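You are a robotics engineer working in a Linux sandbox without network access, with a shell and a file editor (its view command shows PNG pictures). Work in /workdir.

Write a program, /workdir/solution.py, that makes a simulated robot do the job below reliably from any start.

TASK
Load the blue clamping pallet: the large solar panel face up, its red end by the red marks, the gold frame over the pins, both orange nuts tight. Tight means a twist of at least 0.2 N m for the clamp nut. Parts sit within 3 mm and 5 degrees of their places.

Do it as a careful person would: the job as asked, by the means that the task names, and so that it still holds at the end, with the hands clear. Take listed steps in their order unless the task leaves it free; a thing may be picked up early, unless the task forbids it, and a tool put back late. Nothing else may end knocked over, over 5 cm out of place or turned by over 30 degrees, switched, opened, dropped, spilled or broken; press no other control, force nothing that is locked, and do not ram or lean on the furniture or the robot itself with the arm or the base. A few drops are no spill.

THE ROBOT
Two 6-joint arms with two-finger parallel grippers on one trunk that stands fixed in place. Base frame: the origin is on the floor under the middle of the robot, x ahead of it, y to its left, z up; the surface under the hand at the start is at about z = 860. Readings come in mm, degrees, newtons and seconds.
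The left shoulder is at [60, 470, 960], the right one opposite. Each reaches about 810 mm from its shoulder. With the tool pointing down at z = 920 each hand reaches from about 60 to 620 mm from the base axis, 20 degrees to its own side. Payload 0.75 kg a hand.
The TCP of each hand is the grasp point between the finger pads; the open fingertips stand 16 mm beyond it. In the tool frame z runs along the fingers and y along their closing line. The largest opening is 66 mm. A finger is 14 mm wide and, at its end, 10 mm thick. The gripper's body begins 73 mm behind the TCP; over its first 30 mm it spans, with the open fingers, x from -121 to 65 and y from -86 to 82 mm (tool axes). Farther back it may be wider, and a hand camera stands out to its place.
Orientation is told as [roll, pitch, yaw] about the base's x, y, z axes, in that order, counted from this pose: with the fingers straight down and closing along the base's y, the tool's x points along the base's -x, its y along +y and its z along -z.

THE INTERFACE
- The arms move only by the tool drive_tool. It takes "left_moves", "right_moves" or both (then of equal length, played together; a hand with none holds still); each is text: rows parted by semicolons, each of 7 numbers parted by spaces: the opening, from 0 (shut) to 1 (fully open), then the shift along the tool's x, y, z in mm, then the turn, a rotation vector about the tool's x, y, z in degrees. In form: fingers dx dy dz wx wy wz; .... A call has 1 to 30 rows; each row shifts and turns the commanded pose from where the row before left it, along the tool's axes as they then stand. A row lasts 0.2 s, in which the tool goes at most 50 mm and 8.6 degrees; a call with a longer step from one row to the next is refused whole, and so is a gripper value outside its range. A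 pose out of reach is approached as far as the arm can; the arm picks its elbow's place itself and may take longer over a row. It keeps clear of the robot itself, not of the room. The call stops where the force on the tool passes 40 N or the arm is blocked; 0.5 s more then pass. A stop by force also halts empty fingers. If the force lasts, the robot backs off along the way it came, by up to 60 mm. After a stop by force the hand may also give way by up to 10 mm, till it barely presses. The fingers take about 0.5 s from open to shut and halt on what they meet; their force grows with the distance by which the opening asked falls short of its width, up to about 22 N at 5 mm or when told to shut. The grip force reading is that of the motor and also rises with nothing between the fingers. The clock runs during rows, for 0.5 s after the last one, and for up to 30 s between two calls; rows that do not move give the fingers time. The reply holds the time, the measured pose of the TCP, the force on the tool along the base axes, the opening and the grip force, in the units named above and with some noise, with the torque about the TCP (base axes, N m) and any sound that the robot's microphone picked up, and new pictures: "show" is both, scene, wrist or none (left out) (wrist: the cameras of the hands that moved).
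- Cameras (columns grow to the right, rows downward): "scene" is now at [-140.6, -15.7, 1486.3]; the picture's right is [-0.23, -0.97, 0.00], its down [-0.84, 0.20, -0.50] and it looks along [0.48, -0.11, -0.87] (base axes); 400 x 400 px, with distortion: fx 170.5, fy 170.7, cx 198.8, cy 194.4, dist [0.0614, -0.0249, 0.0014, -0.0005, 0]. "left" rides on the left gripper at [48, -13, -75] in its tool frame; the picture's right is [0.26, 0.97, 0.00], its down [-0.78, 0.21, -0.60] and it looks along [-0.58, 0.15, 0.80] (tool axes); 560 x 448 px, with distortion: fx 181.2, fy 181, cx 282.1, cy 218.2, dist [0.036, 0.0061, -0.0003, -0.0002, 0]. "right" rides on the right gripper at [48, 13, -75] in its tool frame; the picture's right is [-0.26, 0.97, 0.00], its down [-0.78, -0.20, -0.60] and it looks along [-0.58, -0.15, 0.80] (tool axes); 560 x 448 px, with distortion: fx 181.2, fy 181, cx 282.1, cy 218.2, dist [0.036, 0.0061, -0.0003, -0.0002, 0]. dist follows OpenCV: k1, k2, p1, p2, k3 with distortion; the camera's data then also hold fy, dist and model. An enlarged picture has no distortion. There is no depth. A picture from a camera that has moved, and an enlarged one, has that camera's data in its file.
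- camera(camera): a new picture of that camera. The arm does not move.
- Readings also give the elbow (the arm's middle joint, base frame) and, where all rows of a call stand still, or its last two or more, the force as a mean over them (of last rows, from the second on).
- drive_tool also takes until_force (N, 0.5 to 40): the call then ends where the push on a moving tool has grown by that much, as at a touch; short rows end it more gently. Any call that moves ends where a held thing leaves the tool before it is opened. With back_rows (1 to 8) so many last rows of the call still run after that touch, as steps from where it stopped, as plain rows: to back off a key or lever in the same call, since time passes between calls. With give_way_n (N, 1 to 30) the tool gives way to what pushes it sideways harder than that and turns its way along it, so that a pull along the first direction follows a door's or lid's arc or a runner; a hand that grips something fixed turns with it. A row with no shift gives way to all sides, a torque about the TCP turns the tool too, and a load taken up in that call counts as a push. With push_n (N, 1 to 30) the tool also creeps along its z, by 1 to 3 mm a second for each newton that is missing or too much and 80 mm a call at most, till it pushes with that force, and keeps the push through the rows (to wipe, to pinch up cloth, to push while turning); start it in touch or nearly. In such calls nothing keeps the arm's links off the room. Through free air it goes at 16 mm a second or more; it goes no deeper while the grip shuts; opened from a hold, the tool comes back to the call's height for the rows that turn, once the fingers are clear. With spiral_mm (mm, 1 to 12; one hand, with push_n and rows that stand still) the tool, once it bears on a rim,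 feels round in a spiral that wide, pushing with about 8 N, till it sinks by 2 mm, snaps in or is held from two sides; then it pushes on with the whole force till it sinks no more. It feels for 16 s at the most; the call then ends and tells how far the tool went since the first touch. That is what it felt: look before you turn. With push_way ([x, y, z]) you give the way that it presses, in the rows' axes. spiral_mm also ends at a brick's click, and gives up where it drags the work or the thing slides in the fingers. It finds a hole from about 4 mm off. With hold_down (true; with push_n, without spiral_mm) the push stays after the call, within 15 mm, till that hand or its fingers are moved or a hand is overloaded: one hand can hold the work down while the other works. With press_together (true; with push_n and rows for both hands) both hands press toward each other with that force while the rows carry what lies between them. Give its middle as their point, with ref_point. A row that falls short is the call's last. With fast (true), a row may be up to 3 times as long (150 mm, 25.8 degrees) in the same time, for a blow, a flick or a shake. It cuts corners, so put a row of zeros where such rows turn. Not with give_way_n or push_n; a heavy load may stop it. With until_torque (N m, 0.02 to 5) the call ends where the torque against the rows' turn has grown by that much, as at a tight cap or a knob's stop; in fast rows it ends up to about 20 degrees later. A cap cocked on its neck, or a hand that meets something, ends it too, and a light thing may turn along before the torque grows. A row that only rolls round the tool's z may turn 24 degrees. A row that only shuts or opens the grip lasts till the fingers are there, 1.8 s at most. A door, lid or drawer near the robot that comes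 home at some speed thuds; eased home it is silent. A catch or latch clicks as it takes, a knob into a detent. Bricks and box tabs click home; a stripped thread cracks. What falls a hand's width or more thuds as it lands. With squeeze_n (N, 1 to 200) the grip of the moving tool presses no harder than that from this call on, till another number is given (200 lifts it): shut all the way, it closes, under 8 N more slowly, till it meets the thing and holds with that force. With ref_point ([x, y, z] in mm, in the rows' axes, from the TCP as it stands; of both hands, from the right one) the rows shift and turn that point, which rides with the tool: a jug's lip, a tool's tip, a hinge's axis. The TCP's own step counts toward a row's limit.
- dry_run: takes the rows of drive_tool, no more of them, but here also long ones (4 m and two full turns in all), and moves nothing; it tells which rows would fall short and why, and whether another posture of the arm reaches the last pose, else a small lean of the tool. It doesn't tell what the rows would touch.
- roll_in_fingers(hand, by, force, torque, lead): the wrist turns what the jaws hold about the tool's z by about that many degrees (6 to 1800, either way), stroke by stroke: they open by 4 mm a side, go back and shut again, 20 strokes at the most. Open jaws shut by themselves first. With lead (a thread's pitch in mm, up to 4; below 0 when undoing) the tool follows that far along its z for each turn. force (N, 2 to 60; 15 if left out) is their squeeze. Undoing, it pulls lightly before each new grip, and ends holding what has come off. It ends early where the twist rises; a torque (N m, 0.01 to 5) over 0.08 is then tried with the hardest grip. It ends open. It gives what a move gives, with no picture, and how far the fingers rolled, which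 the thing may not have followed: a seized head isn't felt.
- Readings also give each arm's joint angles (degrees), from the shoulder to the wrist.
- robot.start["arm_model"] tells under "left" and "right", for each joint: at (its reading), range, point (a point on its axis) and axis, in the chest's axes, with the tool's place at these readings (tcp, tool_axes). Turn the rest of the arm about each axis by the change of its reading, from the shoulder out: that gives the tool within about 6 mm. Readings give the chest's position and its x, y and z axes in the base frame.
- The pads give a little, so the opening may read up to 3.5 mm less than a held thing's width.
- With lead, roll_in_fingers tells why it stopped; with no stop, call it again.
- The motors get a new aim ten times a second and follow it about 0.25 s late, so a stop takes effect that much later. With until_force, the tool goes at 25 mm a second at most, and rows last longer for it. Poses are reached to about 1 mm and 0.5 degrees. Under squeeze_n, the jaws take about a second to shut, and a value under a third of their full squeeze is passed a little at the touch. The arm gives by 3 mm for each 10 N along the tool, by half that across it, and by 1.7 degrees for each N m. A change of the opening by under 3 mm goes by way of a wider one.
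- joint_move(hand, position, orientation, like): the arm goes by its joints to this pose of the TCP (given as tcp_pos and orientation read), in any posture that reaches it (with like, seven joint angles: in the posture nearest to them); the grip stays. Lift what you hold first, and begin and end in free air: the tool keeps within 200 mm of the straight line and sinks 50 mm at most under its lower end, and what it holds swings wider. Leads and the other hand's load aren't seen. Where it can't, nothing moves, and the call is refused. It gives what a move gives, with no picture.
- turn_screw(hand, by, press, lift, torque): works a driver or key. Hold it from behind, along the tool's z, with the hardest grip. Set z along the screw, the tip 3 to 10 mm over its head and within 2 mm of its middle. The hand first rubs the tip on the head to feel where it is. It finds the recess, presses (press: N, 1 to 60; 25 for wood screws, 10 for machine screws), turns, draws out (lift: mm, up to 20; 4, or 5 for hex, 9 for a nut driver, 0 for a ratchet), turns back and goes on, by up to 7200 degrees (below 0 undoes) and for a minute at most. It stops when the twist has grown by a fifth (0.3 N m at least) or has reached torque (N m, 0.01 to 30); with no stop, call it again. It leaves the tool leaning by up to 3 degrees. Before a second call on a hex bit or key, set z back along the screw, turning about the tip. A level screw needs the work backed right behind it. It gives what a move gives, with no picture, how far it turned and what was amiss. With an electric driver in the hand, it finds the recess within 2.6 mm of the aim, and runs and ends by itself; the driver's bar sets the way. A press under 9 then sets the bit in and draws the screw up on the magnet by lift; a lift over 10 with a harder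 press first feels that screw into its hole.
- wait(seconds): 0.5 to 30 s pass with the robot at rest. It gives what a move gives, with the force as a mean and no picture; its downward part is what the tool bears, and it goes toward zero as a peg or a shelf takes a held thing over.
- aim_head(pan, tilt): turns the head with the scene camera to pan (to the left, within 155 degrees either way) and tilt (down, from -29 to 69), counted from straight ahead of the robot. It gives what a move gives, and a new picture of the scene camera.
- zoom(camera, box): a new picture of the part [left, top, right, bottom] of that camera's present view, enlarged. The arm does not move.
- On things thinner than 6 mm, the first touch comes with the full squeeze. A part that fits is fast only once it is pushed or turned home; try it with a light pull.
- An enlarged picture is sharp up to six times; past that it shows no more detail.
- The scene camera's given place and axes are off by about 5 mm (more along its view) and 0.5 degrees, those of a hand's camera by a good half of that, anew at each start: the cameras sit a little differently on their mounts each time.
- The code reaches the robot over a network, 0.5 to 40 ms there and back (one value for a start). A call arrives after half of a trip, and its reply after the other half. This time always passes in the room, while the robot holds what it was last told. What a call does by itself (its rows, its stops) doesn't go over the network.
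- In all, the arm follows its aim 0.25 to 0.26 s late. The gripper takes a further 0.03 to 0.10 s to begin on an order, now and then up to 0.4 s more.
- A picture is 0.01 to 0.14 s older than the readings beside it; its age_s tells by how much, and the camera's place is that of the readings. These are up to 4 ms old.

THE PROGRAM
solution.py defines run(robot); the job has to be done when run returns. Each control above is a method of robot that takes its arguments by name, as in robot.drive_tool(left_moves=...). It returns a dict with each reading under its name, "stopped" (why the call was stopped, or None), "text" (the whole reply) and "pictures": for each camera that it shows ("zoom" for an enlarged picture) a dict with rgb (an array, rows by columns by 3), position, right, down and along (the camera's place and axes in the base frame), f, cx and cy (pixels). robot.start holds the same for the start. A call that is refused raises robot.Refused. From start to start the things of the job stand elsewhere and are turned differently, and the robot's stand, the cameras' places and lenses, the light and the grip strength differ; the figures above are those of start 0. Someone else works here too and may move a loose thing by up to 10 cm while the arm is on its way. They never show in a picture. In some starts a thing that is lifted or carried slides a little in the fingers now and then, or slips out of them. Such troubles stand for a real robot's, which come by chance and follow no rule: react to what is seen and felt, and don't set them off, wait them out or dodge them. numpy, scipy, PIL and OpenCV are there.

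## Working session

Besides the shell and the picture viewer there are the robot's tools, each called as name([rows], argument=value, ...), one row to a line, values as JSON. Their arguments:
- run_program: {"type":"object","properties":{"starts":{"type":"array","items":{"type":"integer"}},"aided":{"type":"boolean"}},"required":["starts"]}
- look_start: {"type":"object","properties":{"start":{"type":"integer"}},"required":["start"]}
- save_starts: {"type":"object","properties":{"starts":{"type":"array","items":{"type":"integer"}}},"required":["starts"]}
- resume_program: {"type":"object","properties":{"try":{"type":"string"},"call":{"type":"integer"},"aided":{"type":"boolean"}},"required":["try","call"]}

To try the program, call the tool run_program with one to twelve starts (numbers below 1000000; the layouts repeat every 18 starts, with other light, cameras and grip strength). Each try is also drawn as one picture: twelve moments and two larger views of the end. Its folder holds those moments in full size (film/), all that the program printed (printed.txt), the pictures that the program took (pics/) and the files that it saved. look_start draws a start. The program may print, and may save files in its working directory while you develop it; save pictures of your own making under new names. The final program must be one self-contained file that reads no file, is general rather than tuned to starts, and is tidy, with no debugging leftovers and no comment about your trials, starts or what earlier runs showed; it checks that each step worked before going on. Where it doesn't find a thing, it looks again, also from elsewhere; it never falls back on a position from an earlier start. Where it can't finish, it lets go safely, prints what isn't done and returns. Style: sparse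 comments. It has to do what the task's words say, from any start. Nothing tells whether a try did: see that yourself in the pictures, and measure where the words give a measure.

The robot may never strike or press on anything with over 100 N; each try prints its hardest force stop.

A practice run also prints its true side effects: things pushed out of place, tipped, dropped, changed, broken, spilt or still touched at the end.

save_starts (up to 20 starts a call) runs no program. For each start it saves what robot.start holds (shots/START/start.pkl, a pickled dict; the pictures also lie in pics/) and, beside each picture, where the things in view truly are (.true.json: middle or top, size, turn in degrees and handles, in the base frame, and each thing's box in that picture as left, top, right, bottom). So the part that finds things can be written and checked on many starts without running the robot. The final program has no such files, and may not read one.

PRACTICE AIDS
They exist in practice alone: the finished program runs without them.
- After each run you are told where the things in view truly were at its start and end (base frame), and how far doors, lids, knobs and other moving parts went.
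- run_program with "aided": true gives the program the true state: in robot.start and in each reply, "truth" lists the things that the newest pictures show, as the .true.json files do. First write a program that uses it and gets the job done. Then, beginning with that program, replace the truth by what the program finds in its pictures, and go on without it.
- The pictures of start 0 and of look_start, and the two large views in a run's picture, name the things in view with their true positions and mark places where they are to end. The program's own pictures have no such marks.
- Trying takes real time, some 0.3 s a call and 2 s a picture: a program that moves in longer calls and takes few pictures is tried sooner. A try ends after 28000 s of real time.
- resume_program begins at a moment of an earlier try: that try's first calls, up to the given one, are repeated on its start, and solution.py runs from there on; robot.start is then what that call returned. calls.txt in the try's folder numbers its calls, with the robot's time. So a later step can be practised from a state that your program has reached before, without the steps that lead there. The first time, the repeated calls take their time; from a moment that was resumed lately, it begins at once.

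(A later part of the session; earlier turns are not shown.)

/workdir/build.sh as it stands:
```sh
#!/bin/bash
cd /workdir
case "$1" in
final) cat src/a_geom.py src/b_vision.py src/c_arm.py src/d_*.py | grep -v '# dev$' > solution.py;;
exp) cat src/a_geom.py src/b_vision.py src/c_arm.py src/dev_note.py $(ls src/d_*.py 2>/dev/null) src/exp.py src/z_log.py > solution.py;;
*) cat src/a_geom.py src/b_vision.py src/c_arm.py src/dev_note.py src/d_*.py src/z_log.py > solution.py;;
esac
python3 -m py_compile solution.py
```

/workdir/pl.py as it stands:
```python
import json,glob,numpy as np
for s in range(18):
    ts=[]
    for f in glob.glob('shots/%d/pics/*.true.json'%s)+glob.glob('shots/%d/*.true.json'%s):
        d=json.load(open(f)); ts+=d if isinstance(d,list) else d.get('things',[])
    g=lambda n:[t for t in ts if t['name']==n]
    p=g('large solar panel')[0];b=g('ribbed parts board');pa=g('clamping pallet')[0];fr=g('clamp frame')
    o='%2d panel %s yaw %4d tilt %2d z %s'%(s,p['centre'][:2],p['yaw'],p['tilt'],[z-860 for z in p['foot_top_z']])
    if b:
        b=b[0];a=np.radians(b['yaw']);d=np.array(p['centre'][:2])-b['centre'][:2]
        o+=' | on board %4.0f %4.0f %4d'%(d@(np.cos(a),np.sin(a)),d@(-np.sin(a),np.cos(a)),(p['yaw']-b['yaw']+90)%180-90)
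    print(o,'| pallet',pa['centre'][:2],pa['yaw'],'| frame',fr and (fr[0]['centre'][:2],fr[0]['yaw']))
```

```bash
cd /workdir && cat src/d_1_scene.py src/d_2_plan.py
```

```text
# ---------------------------------------------------------------- the things on the bench

BENCH_DEPTH = 275.0


def grip_pose(width, tip, station, flip, lean, roll):
    """A tool pose in a part's own frame; `tip` is the height of the higher finger's lowest corner."""
    R = turn((roll, 0, 0)) @ turn((0, 0, flip)) @ turn((0, -lean, 0)) @ DOWN
    height = tip + np.abs(np.sin(np.radians([lean, roll]))) @ (7, -width / 2)
    return pose((station, 0, height), R) @ pose((0, 0, -TIP))


class Part:
    """A loose thing. `T` is where it lies; `seat` is its place on the pallet, once it is there.

    A nut is `down` when it has been run down its stud, and `done` when it is tight. A grip is `width` wide and puts the fingertips at the height `tip`, or at most `slack` higher. Grips farther from
    the middle or more leaning than `seating` allows serve only to move the thing about."""

    def __init__(self, name, shape, doubt, width=0, opening=OPENING, tip=0, slack=3, stations=(0,), flips=(0, 180), leans=(0,),
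                 rolls=(0,), seating=(0, 0), seats=(), dragged=False, extra=()):
        self.name, self.shape, self.doubt, self.seats, self.dragged = name, shape, doubt, seats, dragged
        self.width, self.opening, self.tip, self.slack = width, opening, tip, slack
        self.T = self.seat = None
        self.down = self.done = False
        self.boxes = np.array([*shape.boxes, *extra])
        self.half = np.abs(shape.corners[:, :2]).max(0)
        self.middle = max((box[5] for box in self.boxes if box[0] < 0 < box[1] and box[2] < 0 < box[3]), default=0)
        options = np.array(list(itertools.product(stations, flips, leans, rolls)), float)
        self.grips = np.array([grip_pose(width, tip, *option) for option in options])
        station, _, lean, roll = np.abs(options.T)
        self.costs = 25 * (station / self.half[0]) ** 2 + lean / 3 + (lean / 10) ** 2 + (roll / 4) ** 2
        self.seating = np.flatnonzero((station <= seating[0]) & (lean <= seating[1]))

    def solids(self):
        return [carry(self.T, points) for points in self.shape.solids]

    def footprint(self):
        x, y = (np.linspace(-h, h, int(h / 5) + 2) for h in self.half)
        return carry(self.T, [(i, j, 0) for i in x for j in y])[:, :2]

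    def depth(self, points):
        """How far points lie under this part's upper surface."""
        local = carry(inv(self.T), points)[..., None, :]
        over = ((local[..., :2] > self.boxes[:, [0, 2]] - 1) & (local[..., :2] < self.boxes[:, [1, 3]] + 1)).all(-1)
        return np.where(over, self.boxes[:, 5] - local[..., 2], -99).max(-1)


def room(half, poses, points):
    """The gap between a rectangle at each of these poses and the nearest of the points."""
    gaps = []
    for some in np.array_split(poses, len(poses) // 500 + 1):
        local = (points - some[:, None, :2, 3]) @ some[:, :2, :2]
        gaps.append((np.abs(local) - half).max(-1).min(-1))
    return np.concatenate(gaps)


def front_edge(views):
    """The x of the bench's front edge: a step in brightness, with a slot every 40 mm behind it."""
    xs = np.arange(190.0, 720)
    ground = np.stack(np.meshgrid(xs, np.arange(-150.0, 400, 4), [TABLE], indexing="ij"), -1)[:, :, 0]
    rows = [view.sample(view.rgb.min(2) / np.percentile(view.rgb, 80), view.project(ground), np.nan) for view in views]
    light = np.nan_to_num(np.ma.median(np.ma.masked_invalid(np.hstack(rows)), 1).filled(0))
    slot = np.minimum(np.roll(light, 8), np.roll(light, -8)) - light
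    scores = [slot[k + 20:k + 221:40].sum() + 2 * (light[k + 2:k + 14].mean() - light[k - 12:k - 1].mean()) for k in range(12, 300)]
    return xs[12 + np.argmax(scores)]


class Bench:
    """What lies where, as last seen."""

    def __init__(self, robot):
        self.robot = robot
        self.pallet = Part("pallet", PALLET, (15, 15, 15, 6, 6, 8), 58.3, tip=12, stations=(-35, 35), leans=(0, 10, 20, 30, 36), dragged=True)
        self.panel = Part("panel", PANEL, (15, 15, 15, 12, 12, 8), 50, 59, slack=1, stations=(-27, -16, -8, 0, 8, 16, 27),
                          leans=(-10, 0, 10, 20, 30), rolls=(-13, -7, 0, 7, 13), seating=(27, 30), seats=[flat(0, 0, PAD_TOP)])
        self.frame = Part("frame", FRAME, (15, 15, 15, 6, 6, 8), 56, tip=1.5, stations=(-55, 0, 55), leans=(-10, 0, 10, 20, 30, 36),
                          seating=(0, 20), seats=[flat(0, 0, PAD_TOP + 3)], dragged=True)
        self.nuts = [Part("nut", NUT, (15, 15, 4, 0.2, 0.2, 0.2), 25, 38, tip=5, flips=range(0, 360, 30), leans=(0, 15, 30),
                          seats=[flat(x, 0, STUD_TOP) for x in (STUD_X, -STUD_X)]) for _ in range(2)]
        self.board = Part("board", BOARD, (15, 15, 2, 1, 1, 8), extra=RIBS)
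        self.parts = [self.pallet, self.frame, self.panel, *self.nuts, self.board]
        self.front = self.right = None

    def loose(self, *but):
        return [p for p in self.parts if p.T is not None and p.seat is None and p not in but]

    def open_seats(self, part):
        if part.seat is not None:
            return [part.seat]
        taken = [nut.seat[0, 3] for nut in self.nuts if nut.seat is not None]
        return [seat for seat in part.seats if seat[0, 3] not in taken]

    def put(self, part, T):
        part.T = T
        for rider in self.parts:
            if rider.seat is not None and part is self.pallet:
                rider.T = T @ rider.seat

    def fit(self, part, views, guesses, doubt=None, enough=1.1):
        """The best fit from these guesses, or None where the part does not show there."""
        fits = []
        for T in guesses:
            if not any(f.share > enough and f.count > 100 for f in fits):
                fits.append(Fit(views, part.shape, T, doubt or part.doubt))
        fit = max(fits, key=lambda f: f.count * f.share, default=None)
        if fit: note("  fit", part.name, len(VIEWS) - 1, fit.count, fit.share, brief(fit.T), fit.spread)  # dev
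        if fit and VIEWS and views[0].pic is VIEWS[-1]["pic"]: VIEWS[-1]["fits"].append((shape_name(part.shape), fit.T, views[0].hidden))  # dev
        if fit is None or fit.count < 30 or fit.share < 0.45:
            return None
        if part is self.frame and key_contrast(views, fit.T @ flat(0, 0, 0, 180)) > key_contrast(views, fit.T) + 25:
            fit.T = fit.T @ flat(0, 0, 0, 180)
        return fit

    def seek(self, part, views, area, levels, yaws=range(0, 360, 5), count=1):
        yaws = [0] if part in self.nuts else yaws
        places = [place for level in levels for place in search(views, part.shape, area, level, yaws, count)]
        note("  seek", part.name, [(round(float(s), 2), brief(T)[:4]) for s, T in places])  # dev
        return [T for score, T in places if score > max(0.06, 0.6 * max(score for score, _ in places))]

    def scene_views(self, pan, tilt):
        whole = self.robot.aim_head(pan=pan, tilt=tilt)["pictures"]["scene"]
        near, far = (240, 620) if self.front is None else (self.front, self.front + BENCH_DEPTH)
        views = []
        for y in (-280, 20, 320):
            uv = project(whole, carry(inv(camera_pose(whole)), corners((near, far, y - 170, y + 170, TABLE, TABLE))))
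            pic = self.robot.zoom(camera="scene", box=box_round(whole, uv, 6))["pictures"]["zoom"]
            views.append(View(pic, camera_pose(pic)))
        return views

    def survey(self, views):
        """Find all that is not yet on the pallet. Tells what is missing."""
        if self.front is None:
            self.front = front_edge(views)
            note("front", self.front)  # dev
        missing, found = [], []
        for part in self.parts:
            if part in self.nuts and part.seat is not None and self.pallet in found:
                fit = self.fit(part, views, [part.T], (5, 5, 2, 0.2, 0.2, 0.2))
                if fit is None or np.linalg.norm(fit.T[:3, 3] - part.T[:3, 3]) > 7:
                    part.seat, part.down, part.done = None, False, False
            if part.seat is None and not self.find(part, views, found):
                missing.append(part)
            else:
                found.append(part)
        return missing

    def find(self, part, views, found):
        """Search the bench for a part, then the top of the pallet, where it may have fallen."""
        area = (self.front - 10, self.front + BENCH_DEPTH, -420, 580)
        others = [p for p in self.parts if p is not self.pallet and (p in self.nuts and p.seat is not None or p in found and p.seat is None)]
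        clear = [view.without([solid for other in others for solid in other.solids()]) for view in views]
        free = [view.without(self.pallet.solids()) for view in clear] if self.pallet in found else clear
        doubt = (15, 15, 15, 12, 12, 8) if part is self.panel else (15, 15, 1, 0.5, 0.5, 8)
        fit = self.fit(part, free, self.seek(part, free, area, [TABLE], count=3), doubt)
        if fit is None and self.pallet in found and part is not self.board:
            fit = self.fit(part, clear, self.seek(part, clear, around(self.pallet.T, 110), [TABLE + 15, TABLE + 30], count=2))
        if fit:
            self.put(part, fit.T)
            if part in self.nuts and self.frame.done:
                x, y, z = carry(inv(self.pallet.T), fit.T[:3, 3])
                for seat in self.open_seats(part):
                    if np.hypot(x - seat[0, 3], y) < 7 and z > FRAME_TOP - 6:
                        part.seat = seat
        return fit is not None


def around(T, reach):
    return T[0, 3] - reach, T[0, 3] + reach, T[1, 3] - reach, T[1, 3] + reach


def key_contrast(views, T):
    """How much the spot where the frame's key hole should be differs from the gold beside it."""
    spots = np.array([(x, y, 0) for x in (-1, 0, 1) for y in (-1, 0, 1)]) + (*KEY, 8)
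    pairs = [(view.colour_at(carry(T, spots)), view.colour_at(carry(T, spots - (0, 12, 0)))) for view in views]
    return max((np.linalg.norm(hole.mean(0) - gold.mean(0)) for hole, gold in pairs if len(hole) and len(gold)), default=np.nan)


# ---------------------------------------------------------------- choosing grips and moves

BARRED = 1000.0
SPARE = 12.0
BRACES = np.array([grip_pose(0, 4, 0, flip, 52, 0) for flip in (0, -25, 25)])
BODY = np.array([(x, y * side, -73.0) for x, y in ((-121, 30), (-38, 86), (32, 86), (65, 28)) for side in (1, -1)])


def bar(over):
    return np.where(over > 0, BARRED + 10 * over, 0)


class Planner:
    """Costs come as arrays over (..., hand, grip); BARRED or more means that it cannot be done."""

    def __init__(self, bench):
        self.bench = bench

    def strain(self, tools, spare=0.0):
        """The cost of tool poses, by the arm's reach and by the room under the gripper's body."""
        body = carry_all(tools, BODY)
        floor = TABLE + np.interp(body[..., 0] - self.bench.front, (270, 280, 310, 320), (38, 66, 66, 88))
        overs = [np.maximum(overreach(hand, tools) + spare, 2 * (floor - body[..., 2]).max(-1)) for hand in SIDE]
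        return np.stack([bar(over) + 0.2 * excess(over, -25) for over in overs], -2)

    def taking(self, part):
        """The cost of gripping a part where it lies, with the things round it in the fingers' way."""
        lowest = carry(part.T, part.shape.corners)[:, 2].min() - TABLE
        tools = raised(part.T, -lowest if lowest < 2.5 else 0) @ part.grips
        across = np.linspace(part.width / 2 + 2, part.opening / 2 + 10, 6)
        tips = carry_all(tools, np.array([(x, y, TIP) for x in (-7, 0, 7) for y in (*across, *-across)]))
        others = [p for p in self.bench.parts if p.T is not None and p is not part and (p.seat is None or part is not self.bench.pallet)]
        rise = np.max([TABLE - tips[..., 2]] + [p.depth(tips) for p in others], (0, 2))
        return self.strain(tools) + bar(rise - part.slack) + 4 * np.clip(rise, -2, 3) + 8 + 60 * np.abs(tools[:, 2, 1]) + part.costs

    def bracing(self, nut, poses, spare=0.0):
        """The cost of steadying the pallet against a nut's twist; the hand must come from its own side."""
        tools = poses[..., None, :, :] @ braces(nut)
        across = np.stack([-SIDE[hand] * tools[..., 1, 2] for hand in SIDE], -2)
        return self.strain(tools, spare) + bar(100 * (0.5 - across)) - 20 * (across - 0.8) + (0, 8, 8)

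    def seating(self, part, pallet, grips):
        """The cost of holding a part in its seat, with the pallet where it is or at supposed poses."""
        poses, spare = (self.bench.pallet.T, 0) if pallet is None else (pallet, SPARE)
        if part.down:
            tools = (poses @ part.seat)[..., None, :, :] @ part.grips[grips]
            facing = np.sign(part.seat[0, 3]) * part.grips[grips, 0, 0]
            return self.strain(tools, spare) + bar(facing - 0.1) + self.bracing(part, poses, spare).min(-1, keepdims=True)[..., ::-1, :]
        if part in self.bench.nuts:
            tools = [(poses @ seat)[..., None, :, :] @ part.grips[part.seating] for seat in self.bench.open_seats(part)]
            return sum(self.strain(each, spare).min(-1, keepdims=True) for each in tools)
        return self.strain((poses @ part.seats[0])[..., None, :, :] @ part.grips[grips], spare)

    def loading(self, part, pallet=None, lies=None):
        """The cost of bringing a part to its seat with one of its seating grips; `lies` are supposed poses of it."""
        if lies is not None:
            grips = part.seating[np.abs(part.grips[part.seating, 2, 1]) < 0.01]
            return self.strain(lies[:, None] @ part.grips[grips], SPARE) + part.costs[grips] + self.seating(part, None, grips)
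        if part.seat is not None and pallet is not None:
            return self.seating(part, pallet, part.seating)
        take = self.taking(part)[:, part.seating]
        few = np.arange(len(part.seating)) if pallet is None else np.unique(take.argsort()[:, :30])
        return take[:, few] + self.seating(part, pallet, part.seating[few])

    def gap(self, part, places, *ignored):
        """The free room round a part at these places."""
        bench, poses = self.bench, flats(places.reshape(-1, 3))
        middle = np.abs(poses[:, 0, 3] - bench.front - BENCH_DEPTH / 2)
        along, across = (np.abs(poses[:, :2, :2]) @ part.half).T
        gap = np.minimum(BENCH_DEPTH / 2 + 8 - middle - along, poses[:, 1, 3] - across - bench.right)
        for other in bench.loose(part, *ignored):
            near = np.linalg.norm(poses[:, :2, 3] - other.T[:2, 3], axis=1) < np.hypot(*part.half) + np.hypot(*other.half) + 40
            if near.any():
                gap[near] = np.minimum(gap[near], room(part.half, poses[near], other.footprint()))
        return gap.reshape(places.shape[:-1])

    def free_places(self, part, dragged=False, turning=True):
        """Places that the part can be brought to, each with a cost for its distance and its lack of room."""
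        start, front = place_of(part.T), self.bench.front
        turns = [0] if part in self.bench.nuts or not turning else range(-105, 106, 15) if dragged else range(-180, 180, 20)
        xs, ys = np.arange(front + 25, front + BENCH_DEPTH, 10), np.arange(self.bench.right + 25, 400, 10)
        goals = np.array(list(itertools.product(xs, ys, start[2] + np.array(turns))))
        margin = 14 if dragged and turning else 18
        goals = goals[self.gap(part, goals) > margin]
        if dragged:
            under = [other for other in self.bench.loose(part) if room(part.half, part.T[None], other.footprint())[0] < -4]
            least = min(margin, self.gap(part, start, *under) - 2)
            for t in np.arange(1, 10) / 10:
                goals = goals[self.gap(part, start + (goals - start) * t, *under) > least]
        gap = self.gap(part, goals)
        return goals, 0.03 * np.linalg.norm(goals - start, axis=1) + 0.3 * excess(40, gap) + 3 * excess(21, gap)

    def best_move(self, part, outlook):
        """The move of a part after which `outlook` of its pose is lowest: (cost, hand, grip, place)."""
        dragged = part.dragged and part.T[2, 3] < TABLE + 5
        goals, cost = self.free_places(part, dragged)
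        taking = self.taking(part)
        tried = np.unique(taking.argsort()[:, :20])
        tools = flats(goals)[:, None] @ part.grips[tried]
        grips = taking[:, tried] + self.strain(tools, SPARE / 2)
        for k, hand in enumerate(SIDE):
            spin = sum(heading(hand, tools)) - sum(heading(hand, part.T @ part.grips[tried]))
            grips[:, k] += BARRED * (dragged & (np.abs(spin - goals[:, 2:] + yaw_of(part.T)) > 90))
        able = grips.min((1, 2), initial=np.inf) < BARRED
        if not able.any():
            return np.inf, None, None, None
        goals, grips = goals[able], grips[able]
        total = grips + (cost[able] + outlook(flats(goals)))[:, None, None]
        goal, hand, grip = np.unravel_index(np.where(grips < BARRED, total, np.inf).argmin(), total.shape)
        return total[goal, hand, grip], list(SIDE)[hand], tried[grip], goals[goal]

    def next_move(self, part, later):
        """What to move so that a part can be loaded: (thing, hand, grip, place), or None where no grip helps."""
        pallet = self.bench.pallet

        def ahead(poses=None):
            return 0.02 * sum(cheapest(self.loading(other, poses)) for other in later)

        def part_move():
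            return (*self.best_move(part, lambda poses: cheapest(self.loading(part, lies=poses)) + ahead()), part)

        def making_room(poses):
            totals, stands = np.full(len(poses), np.inf), pallet.T
            useful = np.flatnonzero(cheapest(self.seating(part, poses, part.seating)) < BARRED)
            for k in useful[::len(useful) // 25 + 1]:
                pallet.T = poses[k]
                totals[k] = part_move()[0]
            pallet.T = stands
            return totals

        moves = [(*self.best_move(pallet, lambda poses: cheapest(self.loading(part, poses)) + ahead(poses)), pallet)]
        if part.seat is None:
            moves.append(part_move())
            if min(move[0] for move in moves) >= BARRED:
                moves.append((*self.best_move(pallet, making_room), pallet))
        cost, hand, grip, place, thing = min(moves, key=lambda move: move[0])
        note("PLAN", part.name, np.array([m[0] for m in moves]))  # dev
        nearer = cost < self.loading(part).min() + ahead() and (part.seat is not None or self.taking(part).min() < BARRED)
        return (thing, hand, grip, place) if cost < BARRED or nearer else None

    def best_place(self, part, hand, grip):
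        """Where to lay down a part that this hand holds by this grip."""
        goals, cost = self.free_places(part)
        if not len(goals):
            raise Trouble("there is no room for the %s" % part.name)
        strain = self.strain(flats(goals)[:, None] @ grip, SPARE / 2)[:, list(SIDE).index(hand), 0]
        return goals[(cost + strain + 9 * strain * (strain >= BARRED) + cheapest(self.loading(part, lies=flats(goals)))).argmin()]

    def best_slide(self, part):
        """How to draw a part that no grip fits to the nearest place where one does: (hand, the tool's lean, way)."""
        goals, cost = self.free_places(part, dragged=True, turning=False)
        cost = 5 * cost + cheapest(self.strain(flats(goals)[:, None] @ part.grips, 2 * SPARE) + part.costs)
        ways = np.c_[goals[:, :2] - part.T[:2, 3], np.zeros(len(goals))]
        options = []
        for (k, hand), lean in itertools.product(enumerate(SIDE), (0, 15, 25, 33)):
            tools = np.tile(touch_pose(part, hand, lean), (len(ways) + 1, 1, 1))
            tools[1:, :3, 3] += ways
            strain = self.strain(tools, SPARE / 2)[k]
            options += [(total, hand, lean, way) for total, way in zip(cost + strain[0] + strain[1:] + lean / 2, ways)
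                        if total < BARRED and np.linalg.norm(way) > 10]
        if not options:
            raise Trouble("the %s cannot be brought to the pallet" % part.name)
        return min(options, key=lambda option: option[0])[1:]


def braces(nut):
    """Tool poses on the pallet that straddle the other nut and lean well away from this one."""
    return flat(-nut.seat[0, 3], 0, FRAME_TOP, 0 if nut.seat[0, 3] > 0 else 180) @ BRACES


def touch_pose(part, hand, lean):
    """The shut fingertips on the middle of a part, pointing away from the shoulder."""
    x, y, z = carry(part.T, (0, 0, part.middle))
    return flat(x, y, z, np.degrees(np.arctan2(y - shoulder(hand)[1], x - shoulder(hand)[0]))) @ grip_pose(0, 0, 0, 0, lean, 0)


def cheapest(cost):
    return cost.min((-2, -1))
```

```bash
cd /workdir && cat src/b_vision.py src/dev_note.py src/z_log.py; cat lg.sh ed.py
```

```text
# ---------------------------------------------------------------- shapes of the parts

BLUE, CELLS, RED, GOLD, ORANGE, COPPER, DARK, GREY, OTHER, UNSURE = range(10)
# For each colour, a mix of red, green and blue that rises where that colour begins.
TONES = np.array([(-1, 0, 1), (-1, 0, 1), (1, -1, 0), (0.5, 0.5, -1), (1, -1, 0), (0, 1, -1), (-0.3, -0.4, -0.3), (-0.3, -0.4, -0.3)])


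class Shape:
    """Coloured boxes (x0, x1, y0, y1, z0, z1, colour), with z = 0 at the part's underside."""

    def __init__(self, boxes, colours):
        self.boxes = np.array(boxes, float)
        self.colours = colours
        self.solids = [corners(b) for b in self.boxes]
        self.corners = np.vstack(self.solids)
        points, ways = [], []
        for box in self.boxes[self.boxes[:, 6] != UNSURE]:
            c = corners(box)
            for a, b in itertools.combinations(c, 2):
                length = np.linalg.norm(b - a)
                if np.count_nonzero(b - a) == 1 and length > 4:
                    steps = np.linspace(1.2, length - 1.2, int(length / 1.5))
                    points += [a + (b - a) * s / length for s in steps]
                    ways += [(b - a) / length] * len(steps)
        self.points, self.ways = np.array(points), np.array(ways)

    def face_along(self, eye, rays):
        """The colour that each ray meets first; plus a half on a side wall."""
        rays = np.where(np.abs(rays) < 1e-9, 1e-9, rays)[:, None]
        eye = np.atleast_2d(eye)[:, None]
        a, b = (self.boxes[:, 0:6:2] - eye) / rays, (self.boxes[:, 1:6:2] - eye) / rays
        slabs = np.minimum(a, b)
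        enter = np.where(slabs.max(2) > np.maximum(a, b).min(2), np.inf, slabs.max(2))
        first = enter.argmin(1)
        wall = slabs[np.arange(len(first)), first].argmax(1) < 2
        return np.where(np.isfinite(enter.min(1)), self.boxes[first, 6] + 0.5 * wall, OTHER)

    def outline(self, eye):
        """Edge points of the top faces seen from the eye, each with its direction into a known colour, and that colour."""
        rays = self.points - eye
        across = unit(np.cross(unit(rays), self.ways))
        seen = [self.face_along(eye, rays + across * s) for s in (-1.0, -0.004, 0.004, 1.0)]
        keep = (seen[0] == seen[1]) & (seen[2] == seen[3]) & (seen[1] != seen[2])
        keep &= (np.maximum(seen[1], seen[2]) < UNSURE) & np.isin(np.minimum(seen[1], seen[2]), self.colours)
        inward = np.where((seen[1] < seen[2])[:, None], -across, across)
        return self.points[keep], self.ways[keep], inward[keep], np.minimum(seen[1], seen[2])[keep].astype(int)

    def plan(self, points):
        eyes = np.c_[points, np.full(len(points), 100.0)]
        return self.face_along(eyes, np.tile([0, 0, -1.0], (len(points), 1))).astype(int)


class Disc:
    """An upright knurled cylinder with a bore."""

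    colours = (ORANGE,)

    def __init__(self, radius, foot, height):
        self.radius, self.foot, self.height = radius, foot, height
        self.boxes = np.array([(-radius, radius, -radius, radius, 0, height, ORANGE)])
        a = np.radians(np.arange(0, 360, 2.5))
        self.ring = np.c_[np.cos(a), np.sin(a), 0 * a]
        self.corners = np.vstack([self.ring[::9] * radius + (0, 0, z) for z in (0, height)])
        self.solids = [self.corners]

    def outline(self, eye):
        near = self.ring @ eye > self.radius
        points = self.ring * self.radius + np.outer(np.where(near, self.foot, self.height), (0, 0, 1))
        ways = np.cross((0, 0, 1), self.ring)
        across = unit(np.cross(points - eye, ways))
        inward = across * np.sign((across * ((0, 0, self.height / 2) - points)).sum(1))[:, None]
        return points, ways, inward, np.full(len(points), ORANGE)

    def plan(self, points):
        return np.where(np.linalg.norm(points, axis=1) < self.radius + 1, ORANGE, OTHER)


def mirrored(box, x=True, y=True):
    return [(*sorted((box[0] * i, box[1] * i)), *sorted((box[2] * j, box[3] * j)), *box[4:])
            for i in ((1, -1) if x else (1,)) for j in ((1, -1) if y else (1,))]


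STUD_X, STUD_TOP, PAD_TOP, FRAME_TOP = 61.4, 36.0, 18.0, 29.0
KEY = (48.2, 18.0)
PALLET_BOXES = (
    [(-77.85, 77.85, -42.3, 42.3, 0, 10, BLUE), (-33.95, 33.95, -16.95, 16.95, 10, 18, OTHER), (44.5, 52, 14, 22, 10, 28, UNSURE)]
    + mirrored((-52.4, -29.9, 30.95, 40.8, 10, 10.1, RED), x=False)
    + mirrored((40.9, 44.1, -29, 29, 10, 19, OTHER), y=False) + mirrored((26.1, 44.1, 25.9, 29, 10, 19, OTHER))
    + mirrored((40.4, 44.6, -29.5, 29.5, 18, 21, UNSURE), y=False) + mirrored((25.6, 44.6, 25.4, 29.5, 18, 21, UNSURE))
    + mirrored((53, 70, -8.5, 8.5, 10, 21, UNSURE), y=False) + mirrored((57.5, 65.5, -4, 4, 20, 37, UNSURE), y=False))
NUT_COVER = mirrored((48, 75, -13.5, 13.5, 29, 48, UNSURE), y=False)
FRAME_BOXES = mirrored((39.67, 73.85, -27.8, 27.8, 0, 8, GOLD), y=False) + mirrored((-39.67, 39.67, 20.17, 27.8, 0, 8, GOLD), x=False)
SEATED_FRAME = [(*box[:4], 21, 29, GOLD) for box in FRAME_BOXES] + [(-40, 40, -25, 25, 18, 21, OTHER)]
PALLET = Shape(PALLET_BOXES, (BLUE, RED))
PALLET_WITH_FRAME = Shape(PALLET_BOXES + SEATED_FRAME + NUT_COVER, (GOLD, BLUE, RED))
FRAME = Shape(FRAME_BOXES, (GOLD,))
PANEL = Shape([(-39.9, 39.9, -24.9, 24.9, 0, 3, OTHER), (-31.2, 31.2, -22.15, 22.15, 3, 3.01, CELLS), (-39.9, -32.3, -24.9, 24.9, 3, 3.01, RED)]
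              + mirrored((33.75, 38.65, -9.1, 9.1, 3, 3.02, COPPER), y=False), (CELLS, RED, COPPER))
RIBS = mirrored((-70, 70, 22, 28, 4, 14, UNSURE), x=False)
BOARD = Shape([(-74.8, 74.8, -49.8, 49.8, 0, 4, GREY)], (GREY,))
NUT = Disc(12.75, 4.0, 14.0)

# One finger, from its tip: along the tool's x, outward from its inner face, along the tool's z.
FINGER_TIP = np.array([(8.3, 0, 0), (-1.9, 0, 0), (8.3, 1.4, 0), (-10.9, 2.5, -30), (14.4, 2.5, -30), (14.4, 14.5, -30)])
FINGER_HULLS = [np.vstack([FINGER_TIP, [(-17, 4, -47), (18, 4, -44), (18, 20, -44), (-17, 20, -47)]]),
                np.array([(x, y, z) for y in (3, 23) for x, z in ((18, -41), (25, -45), (29, -52), (26, -64), (-22, -64), (-17, -45))]),
                corners((-22, 24, 3, 24, -80, -62))]


def pallet_with_panel(x, y):
    return Shape([*PALLET_BOXES, *(PANEL.boxes + (x, x, y, y, PAD_TOP, PAD_TOP, 0))], (BLUE, CELLS, RED))


# ---------------------------------------------------------------- pictures

def camera_pose(pic):
    axes = np.c_[pic["right"], pic["down"], pic["along"]]
    return pose(pic["position"], Rotation.from_matrix(axes).as_matrix())


class View:
    """A picture with its colour masks; `at` is the camera's pose in the frame that things are sought in."""

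    def __init__(self, pic, at):
        self.pic, self.at = pic, at
        self.rgb = pic["rgb"].astype(np.float32)
        few = self.rgb[::4, ::4].reshape(-1, 3)
        grey = few[(few.max(1) < 1.45 * few.min(1)) & (few.max(1) < 245) & (few.min(1) > 50)]
        if len(grey) > 200:
            self.rgb /= np.median(grey / grey.mean(1, keepdims=True), 0)
        r, g, b = np.log(cv2.GaussianBlur(self.rgb, (0, 0), 0.7) + 12).transpose(2, 0, 1)
        u, v = r - g, g - b
        light = self.rgb.max(2) / np.percentile(few.max(1), 90)
        self.masks = {BLUE: (u + v < -0.42) & (v < -0.1), CELLS: (u + v < -0.22) & (v < -0.13), RED: (u > 0.4) & (v < 0.3 * u),
                      GOLD: (u < 0.36) & (v > 0.5), ORANGE: (u > 0.3) & (v > 0.28),
                      COPPER: (u < 0.45) & (u + v > 0.28) & (v > 0.16), DARK: light < 0.4,
                      GREY: (light > 0.22) & (light < 0.6) & (np.abs(u) < 0.15) & (np.abs(v) < 0.15)}
        self.hidden = np.zeros(light.shape, np.uint8)

    def project(self, points):
        return project(self.pic, carry(inv(self.at), points))

    def without(self, solids):
        """The same view with these convex solids masked."""
        view = copy.copy(self)
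        view.hidden = self.hidden.copy()
        for points in solids:
            hull = cv2.convexHull(np.round(np.clip(self.project(points), -5000, 5000)).astype(np.int32))
            cv2.fillConvexPoly(view.hidden, hull, 1)
            cv2.polylines(view.hidden, [hull], True, 1, 2 * int(1.5 + self.pic["f"] / 200))
        return view

    def sample(self, image, uv, outside=0.0):
        uv = uv.astype(np.float32)
        return cv2.remap(np.asarray(image, np.float32), uv[..., 0], uv[..., 1], cv2.INTER_LINEAR,
                         borderMode=cv2.BORDER_CONSTANT, borderValue=outside)

    def colour_at(self, points):
        uv = self.project(points)[None]
        seen = self.sample(self.hidden, uv, 1.0)[0] == 0
        return self.sample(self.rgb, uv)[0][seen]

    def edges(self, uv, inward, colours, reach):
        """How far along `inward` the colour begins, to a fraction of a pixel; nan where no edge shows."""
        steps = np.arange(-reach - 3, reach + 3.1, 0.5)
        line = uv[:, None] + inward[:, None] * steps[:, None]
        tone = np.einsum("nkc,nc->nk", self.sample(self.rgb, line), TONES[colours])
        tone[self.sample(self.hidden, line, 1.0) > 0] = np.nan
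        rise = np.nan_to_num(tone[:, 9:-3] - tone[:, 3:-9] + 0 * (tone[:, 12:] + tone[:, :-12]))
        least = np.zeros(len(uv))
        for colour in set(colours):
            own = colours == colour
            rise[own] *= self.sample(self.masks[colour], line[own, 10:-2]) > 0.5
            least[own] = max(15.0, 0.4 * np.percentile(rise[own].max(1), 70))
        peak = (rise * (1 - 0.4 * np.abs(steps[6:-6]) / reach)).argmax(1)
        rows = np.arange(len(uv))[:, None]
        near = peak[:, None] + np.arange(1, 11)
        slope = np.nan_to_num(tone[rows, near + 1] - tone[rows, near])
        slope = np.maximum(slope - 0.25 * slope.max(1, keepdims=True), 0)
        offset = (slope * (steps[near] + 0.25)).sum(1) / (slope.sum(1) + 1e-9)
        return np.where(rise[rows[:, 0], peak] > least, offset, np.nan)


def project(pic, points):
    xy = points[..., :2] / np.maximum(points[..., 2:], 1.0)
    if pic.get("dist") is not None:
        r2 = np.minimum((xy ** 2).sum(-1, keepdims=True), 4.0)
        xy = xy * (1 + pic["dist"][0] * r2 + pic["dist"][1] * r2 ** 2)
    return xy * (pic["f"], pic.get("fy", pic["f"])) + (pic["cx"], pic["cy"])


def match_edges(view, shape, T, reach):
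    points, ways, inward, colours = shape.outline(carry(inv(T), view.at[:3, 3]))
    uv = view.project(carry(T, points))
    normal = unit(view.project(carry(T, points + 0.2 * ways)) - uv)[:, ::-1] * (1, -1)
    normal *= np.sign(((view.project(carry(T, points + 0.2 * inward)) - uv) * normal).sum(1))[:, None]
    seen = view.sample(view.hidden, uv[:, None] + normal[:, None] * [[-3], [3]], 1.0).max(1) == 0
    if not seen.any():
        return points[seen], uv[seen], normal[seen], np.zeros(0)
    points, uv, normal = points[seen], uv[seen], normal[seen]
    offset = view.edges(uv, normal, colours[seen], reach)
    return points, uv + normal * offset[:, None], normal, offset


class Fit:
    """The pose of a shape whose outline lies best on the pictures' edges."""

    def __init__(self, views, shape, guess, doubt=(15, 15, 15, 6, 6, 8), reaches=(20, 12, 6, 3, 3)):
        T, stiffness = guess, np.diag(1 / np.square(doubt, dtype=float))
        self.T, self.count, self.share, self.spread = guess, 0, 0.0, np.array(doubt, float)
        for reach in reaches:
            matches = [(view, *match_edges(view, shape, T, reach)[:3]) for view in views]

            def misses(at):
                return np.concatenate([((v.project(carry(at, p)) - uv) * n).sum(1) for v, p, uv, n in matches])

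            if np.isfinite(misses(T)).sum() < 12:
                return
            for width in (1.0, 0.6, 0.35, 0.25):
                miss = misses(T)
                found = np.isfinite(miss)
                slope = np.stack([(misses(T @ twist(0.01 * e)) - miss)[found] / 0.01 for e in np.eye(6)], 1)
                weight = 1 / (1 + (miss[found] / max(0.6, reach * width * 0.6)) ** 2) ** 2 / max(2.0, reach ** 2 / 4)
                normal = slope.T @ (slope * weight[:, None]) + stiffness
                pull = slope.T @ (weight * miss[found]) + stiffness @ untwist(inv(guess) @ T)
                T = T @ twist(-np.linalg.solve(normal, pull))
        good = np.abs(np.nan_to_num(misses(T), nan=99.0)) < max(1.2, views[0].pic["f"] / 250)
        self.T, self.count, self.share = T, int(good.sum()), float(good.mean())
        self.spread = np.sqrt(np.diag(np.linalg.inv(normal)))


def search(views, shape, area, level, yaws=range(0, 360, 5), count=1, cell=2.0):
    """Best places (score, pose) of a shape lying at `level` within area (x0, x1, y0, y1), by its colours."""
    half = int((np.linalg.norm(shape.corners[:, :2], axis=1).max() + 10) / cell)
    xs, ys = (np.arange(area[k] - half * cell, area[k + 1] + half * cell + 1, cell) for k in (0, 2))
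    grid = np.stack(np.meshgrid(*[np.arange(-half, half + 1) * cell] * 2, indexing="ij"), -1)
    plan = shape.plan(grid.reshape(-1, 2)).reshape(grid.shape[:2])
    best = np.full((len(xs) - 2 * half, len(ys) - 2 * half), -9.0)
    best_yaw = np.zeros_like(best)
    layers = []
    for colour, weight in zip(shape.colours, np.array([1.0, 0.4, 0.15]) / sum([1.0, 0.4, 0.15][:len(shape.colours)])):
        top = level + shape.boxes[shape.boxes[:, 6] == colour, 5].max()
        uvs = [view.project(np.stack(np.meshgrid(xs, ys, [top], indexing="ij"), -1)[:, :, 0]) for view in views]
        clear = [1 - view.sample(view.hidden, uv, 1.0) for view, uv in zip(views, uvs)]
        has = sum(c * view.sample(view.masks[colour], uv) for c, view, uv in zip(clear, views, uvs)) / np.maximum(sum(clear), 1)
        body = (plan == colour).astype(np.float32)
        alike = (plan == UNSURE) | (np.maximum(plan, colour) <= CELLS)
        rim = cv2.dilate(body, np.ones((9, 9))) * (1 - cv2.dilate(body, np.ones((3, 3)))) * ~alike
        body, rim = body * weight / body.sum(), rim * weight / min(body.sum(), 1.4 * rim.sum())
        layers += [(has, 1.3 * body - rim), (np.minimum(sum(clear), 1), -0.3 * body)]
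    for yaw in yaws:
        spin = cv2.getRotationMatrix2D((half, half), float(yaw), 1.0)
        score = sum(cv2.matchTemplate(np.float32(image), cv2.warpAffine(np.float32(kernel), spin, kernel.shape), cv2.TM_CCORR)
                    for image, kernel in layers)
        best_yaw[score > best] = yaw
        best = np.maximum(best, score)
    places = []
    for _ in range(count):
        i, j = np.unravel_index(best.argmax(), best.shape)
        places.append((best[i, j], flat(xs[i + half], ys[j + half], level, best_yaw[i, j])))
        gap = int(max(shape.corners[:, 1].max(), 20) / cell)
        best[max(0, i - gap):i + gap + 1, max(0, j - gap):j + gap + 1] = -9
    return places


def finger_points(points, side, width):
    return (points + (0, width / 2, TIP - 0.8)) * (1, side, 1)


class FingerTips:
    """The outlines of both fingertips as the hand's own camera sees them, in the tool frame."""

    def __init__(self, width):
        rows = []
        for side in (1, -1):
            c = finger_points(FINGER_TIP, side, width)
            for a, b, first, last, n in ((0, 1, 0.15, 0.85, 24), (1, 3, 0.05, 0.8, 30), (2, 5, 0.05, 0.8, 30)):
                rows += [(c[a] + (c[b] - c[a]) * s, unit(c[b] - c[a]), c.mean(0)) for s in np.linspace(first, last, n)]
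        self.points, self.ways, self.middles = np.array(rows).transpose(1, 0, 2)

    def outline(self, eye):
        across = unit(np.cross(self.points - eye, self.ways))
        inward = across * np.sign((across * (self.middles - self.points)).sum(1))[:, None]
        return self.points, self.ways, inward, np.full(len(inward), DARK)


def nominal_mount(hand):
    along = unit(np.array([-0.5772, 0.1535 * SIDE[hand], 0.802]))
    right = unit(np.cross(along, (0, 0, 1)))
    return pose((48, -12.75 * SIDE[hand], -75), np.c_[right, np.cross(along, right), along])

np.set_printoptions(precision=2, suppress=True, linewidth=200)
CALL = [0]
def note(*a):
    if not globals().get("REPLAY") or CALL[0] >= REPLAY[1] - 1:
        print("#%d" % CALL[0], *[round(float(x), 2) if isinstance(x, (float, np.floating)) else x for x in a])
def truth(r, name): return [t for t in r.get('truth', []) if t['name'] == name]
def brief(T): return np.r_[T[:3, 3] - (0, 0, TABLE), yaw_of(T), np.degrees(T[:2, 2])]
VIEWS = []
LOUD = False
def shape_name(shape): return ([k for k, v in globals().items() if v is shape] + ["pallet_with_panel(%.2f,%.2f)" % tuple(shape.boxes[-1, :4].reshape(2, 2).mean(1) - (36.2, 0)) if len(shape.boxes) > 9 and shape.boxes[-1, 0] > 0 else "pallet_with_panel(%.2f,%.2f)" % tuple(shape.boxes[-1, :4].reshape(2, 2).mean(1) + (36.2, 0))])[0]
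def tr(a):
    r = LAST[0]
    p = truth(r, "clamping pallet"); n = [t for t in truth(r, "clamp nut") if t["centre"][2] > 880]
    return [("true", t["centre"], t["yaw"]) for t in p] + [(t["centre"][2], wrap(t["yaw"] - p[0]["yaw"])) for t in n if p]
LAST = [{}]

import pickle as _pk, glob as _gl
REPLAY = globals().get("REPLAY")
class _Rec:
    def __init__(s,robot):
        s._r=robot;s.Refused=robot.Refused;s.old=[]
        if REPLAY: s.old=_pk.load(open(_gl.glob('/workdir/runs/%s*/calls.pkl'%REPLAY[0])[0],'rb'))[:REPLAY[1]+1]
        s.start=s.old[0][2] if s.old else robot.start;s.log=[('start',{},s.start)]
    def __getattr__(s,n):
        f=getattr(s._r,n)
        def g(**k):
            i=len(s.log)
            if i<len(s.old):
                assert s.old[i][0]==n,(i,n,s.old[i][0]);r=s.old[i][2]
            else: r=f(**k)
            s.log.append((n,k,r));CALL[0]=i;LAST[0]=r;return r
        return g
_run=run
def run(robot):
    rec=_Rec(robot)
    import sys,io
    out=sys.stdout;sys.stdout=log=open('log.txt','w',buffering=1)
    try: _run(rec)
    except Exception:
        import traceback;print(traceback.format_exc());print('TROUBLE CRASH',traceback.format_exc()[-120:].replace(chr(10),' '))
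    finally:
        sys.stdout=out;log.close();L=open('log.txt').read().splitlines();T=[l.replace('TROUBLE the ','')[:60] for l in L if 'TROUBLE' in l];print(len(T),'troubles:',' | '.join(T[:4]),'||',L[-1][:90])
        _pk.dump(rec.log,open('calls.pkl','wb'));_pk.dump(VIEWS,open('views.pkl','wb'))
#!/bin/bash
# lg.sh RUN [from to] : the log without fits; with a range, in full
d=$(ls -d /workdir/runs/$1* | head -1)
if [ -z "$2" ]; then grep -v "seek\|  fit\|twist\|regrip\|  down\|  shut\|  held\|camera" $d/log.txt | cut -c1-170
else awk -v a=$2 -v b=$3 '{n=substr($1,2)+0; if(n>=a&&n<=b) print}' $d/log.txt | sed 's/array//g; s/  */ /g' | cut -c1-190; fi
def sub(f,a,b):
    f={'g':'src/a_geom.py','v':'src/b_vision.py','a':'src/c_arm.py','s':'src/d_1_scene.py','p':'src/d_2_plan.py','j':'src/d_3_job.py'}.get(f,f)
    s=open(f).read(); assert s.count(a)==1,(f,s.count(a),a[:80]); open(f,'w').write(s.replace(a,b))
def between(f,a,b,new):
    f={'g':'src/a_geom.py','v':'src/b_vision.py','a':'src/c_arm.py','s':'src/d_1_scene.py','p':'src/d_2_plan.py','j':'src/d_3_job.py'}.get(f,f)
    s=open(f).read(); assert s.count(a)==1,(f,s.count(a),a); i=s.index(a); j=s.index(b,i+len(a)) if b else len(s)
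    open(f,'w').write(s[:i]+new+s[j:])
```

```bash
cd /workdir && ./build.sh && python3 pl.py 2>/dev/null | head -24
```

```text
 0 panel [311.0, -206.0] yaw  -82 tilt 22 z [2.0, 29.0] | on board  -52  -29   10 | pallet [358.0, -75.0] 7.0 | frame ([420.0, 52.0], -8.0)
 1 panel [403.0, -198.0] yaw   76 tilt 19 z [0.0, 24.0] | on board   34  -39   12 | pallet [426.0, 39.0] -78.0 | frame ([551.0, 50.0], 79.0)
 2 panel [494.0, -188.0] yaw   20 tilt  3 z [0.0, 8.0] | on board  -17   90  -77 | pallet [501.0, 54.0] 81.0 | frame ([350.0, 107.0], 71.0)
 3 panel [308.0, -323.0] yaw   61 tilt 13 z [5.0, 26.0] | on board   41  -22  -27 | pallet [373.0, -68.0] 17.0 | frame ([411.0, 69.0], -11.0)
 4 panel [457.0, -212.0] yaw  -21 tilt 12 z [0.0, 23.0] | on board   -5  -47   67 | pallet [552.0, -3.0] -124.0 | frame ([565.0, 171.0], 179.0)
 5 panel [338.0, -197.0] yaw  114 tilt 14 z [0.0, 19.0] | on board  -16  -53   12 | pallet [332.0, 39.0] -114.0 | frame ([425.0, 211.0], 174.0)
 6 panel [383.0, -160.0] yaw   35 tilt  0 z [14.0, 17.0] | on board  -45   13  -44 | pallet [336.0, 29.0] 105.0 | frame ([446.0, 162.0], 88.0)
 7 panel [471.0, -213.0] yaw  -93 tilt  0 z [0.0, 3.0] | on board    3  111   -3 | pallet [323.0, -24.0] -77.0 | frame ([399.0, 165.0], -12.0)
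 8 panel [449.0, -280.0] yaw   99 tilt 13 z [0.0, 18.0] | on board  -33  -55  -14 | pallet [471.0, -78.0] -103.0 | frame ([508.0, 84.0], -9.0)
 9 panel [428.0, -95.0] yaw -149 tilt 12 z [0.0, 21.0] | on board  -46  -52  -78 | pallet [474.0, 65.0] 15.0 | frame ([478.0, 246.0], 16.0)
10 panel [527.0, -206.0] yaw   85 tilt  0 z [0.0, 3.0] | on board   46  117   -5 | pallet [418.0, 18.0] -40.0 | frame ([450.0, 203.0], 1.0)
11 panel [382.0, -181.0] yaw  126 tilt  4 z [0.0, 9.0] | on board   35  -73   34 | pallet [377.0, 45.0] -86.0 | frame ([397.0, 192.0], -4.0)
12 panel [281.0, -129.0] yaw -149 tilt  4 z [0.0, 9.0] | on board   -1  -81  -65 | pallet [407.0, 51.0] -176.0 | frame ([417.0, 184.0], 149.0)
13 panel [379.0, -253.0] yaw  -50 tilt  0 z [14.0, 17.0] | on board   16  -16   35 | pallet [373.0, -23.0] -39.0 | frame ([369.0, 163.0], 166.0)
14 panel [399.0, -192.0] yaw  -99 tilt  5 z [0.0, 9.0] | on board   11   73  -16 | pallet [389.0, 36.0] 106.0 | frame ([356.0, 230.0], -130.0)
15 panel [340.0, -280.0] yaw   66 tilt  9 z [0.0, 11.0] | on board    5  -56    0 | pallet [401.0, -69.0] 64.0 | frame ([386.0, 104.0], 14.0)
16 panel [400.0, -38.0] yaw  -92 tilt 11 z [0.0, 19.0] | on board  -31   62  -33 | pallet [376.0, 121.0] -148.0 | frame ([351.0, 278.0], 160.0)
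17 panel [510.0, -144.0] yaw  102 tilt  0 z [0.0, 3.0] | pallet [426.0, 0.0] -89.0 | frame ([411.0, 193.0], -93.0)
```

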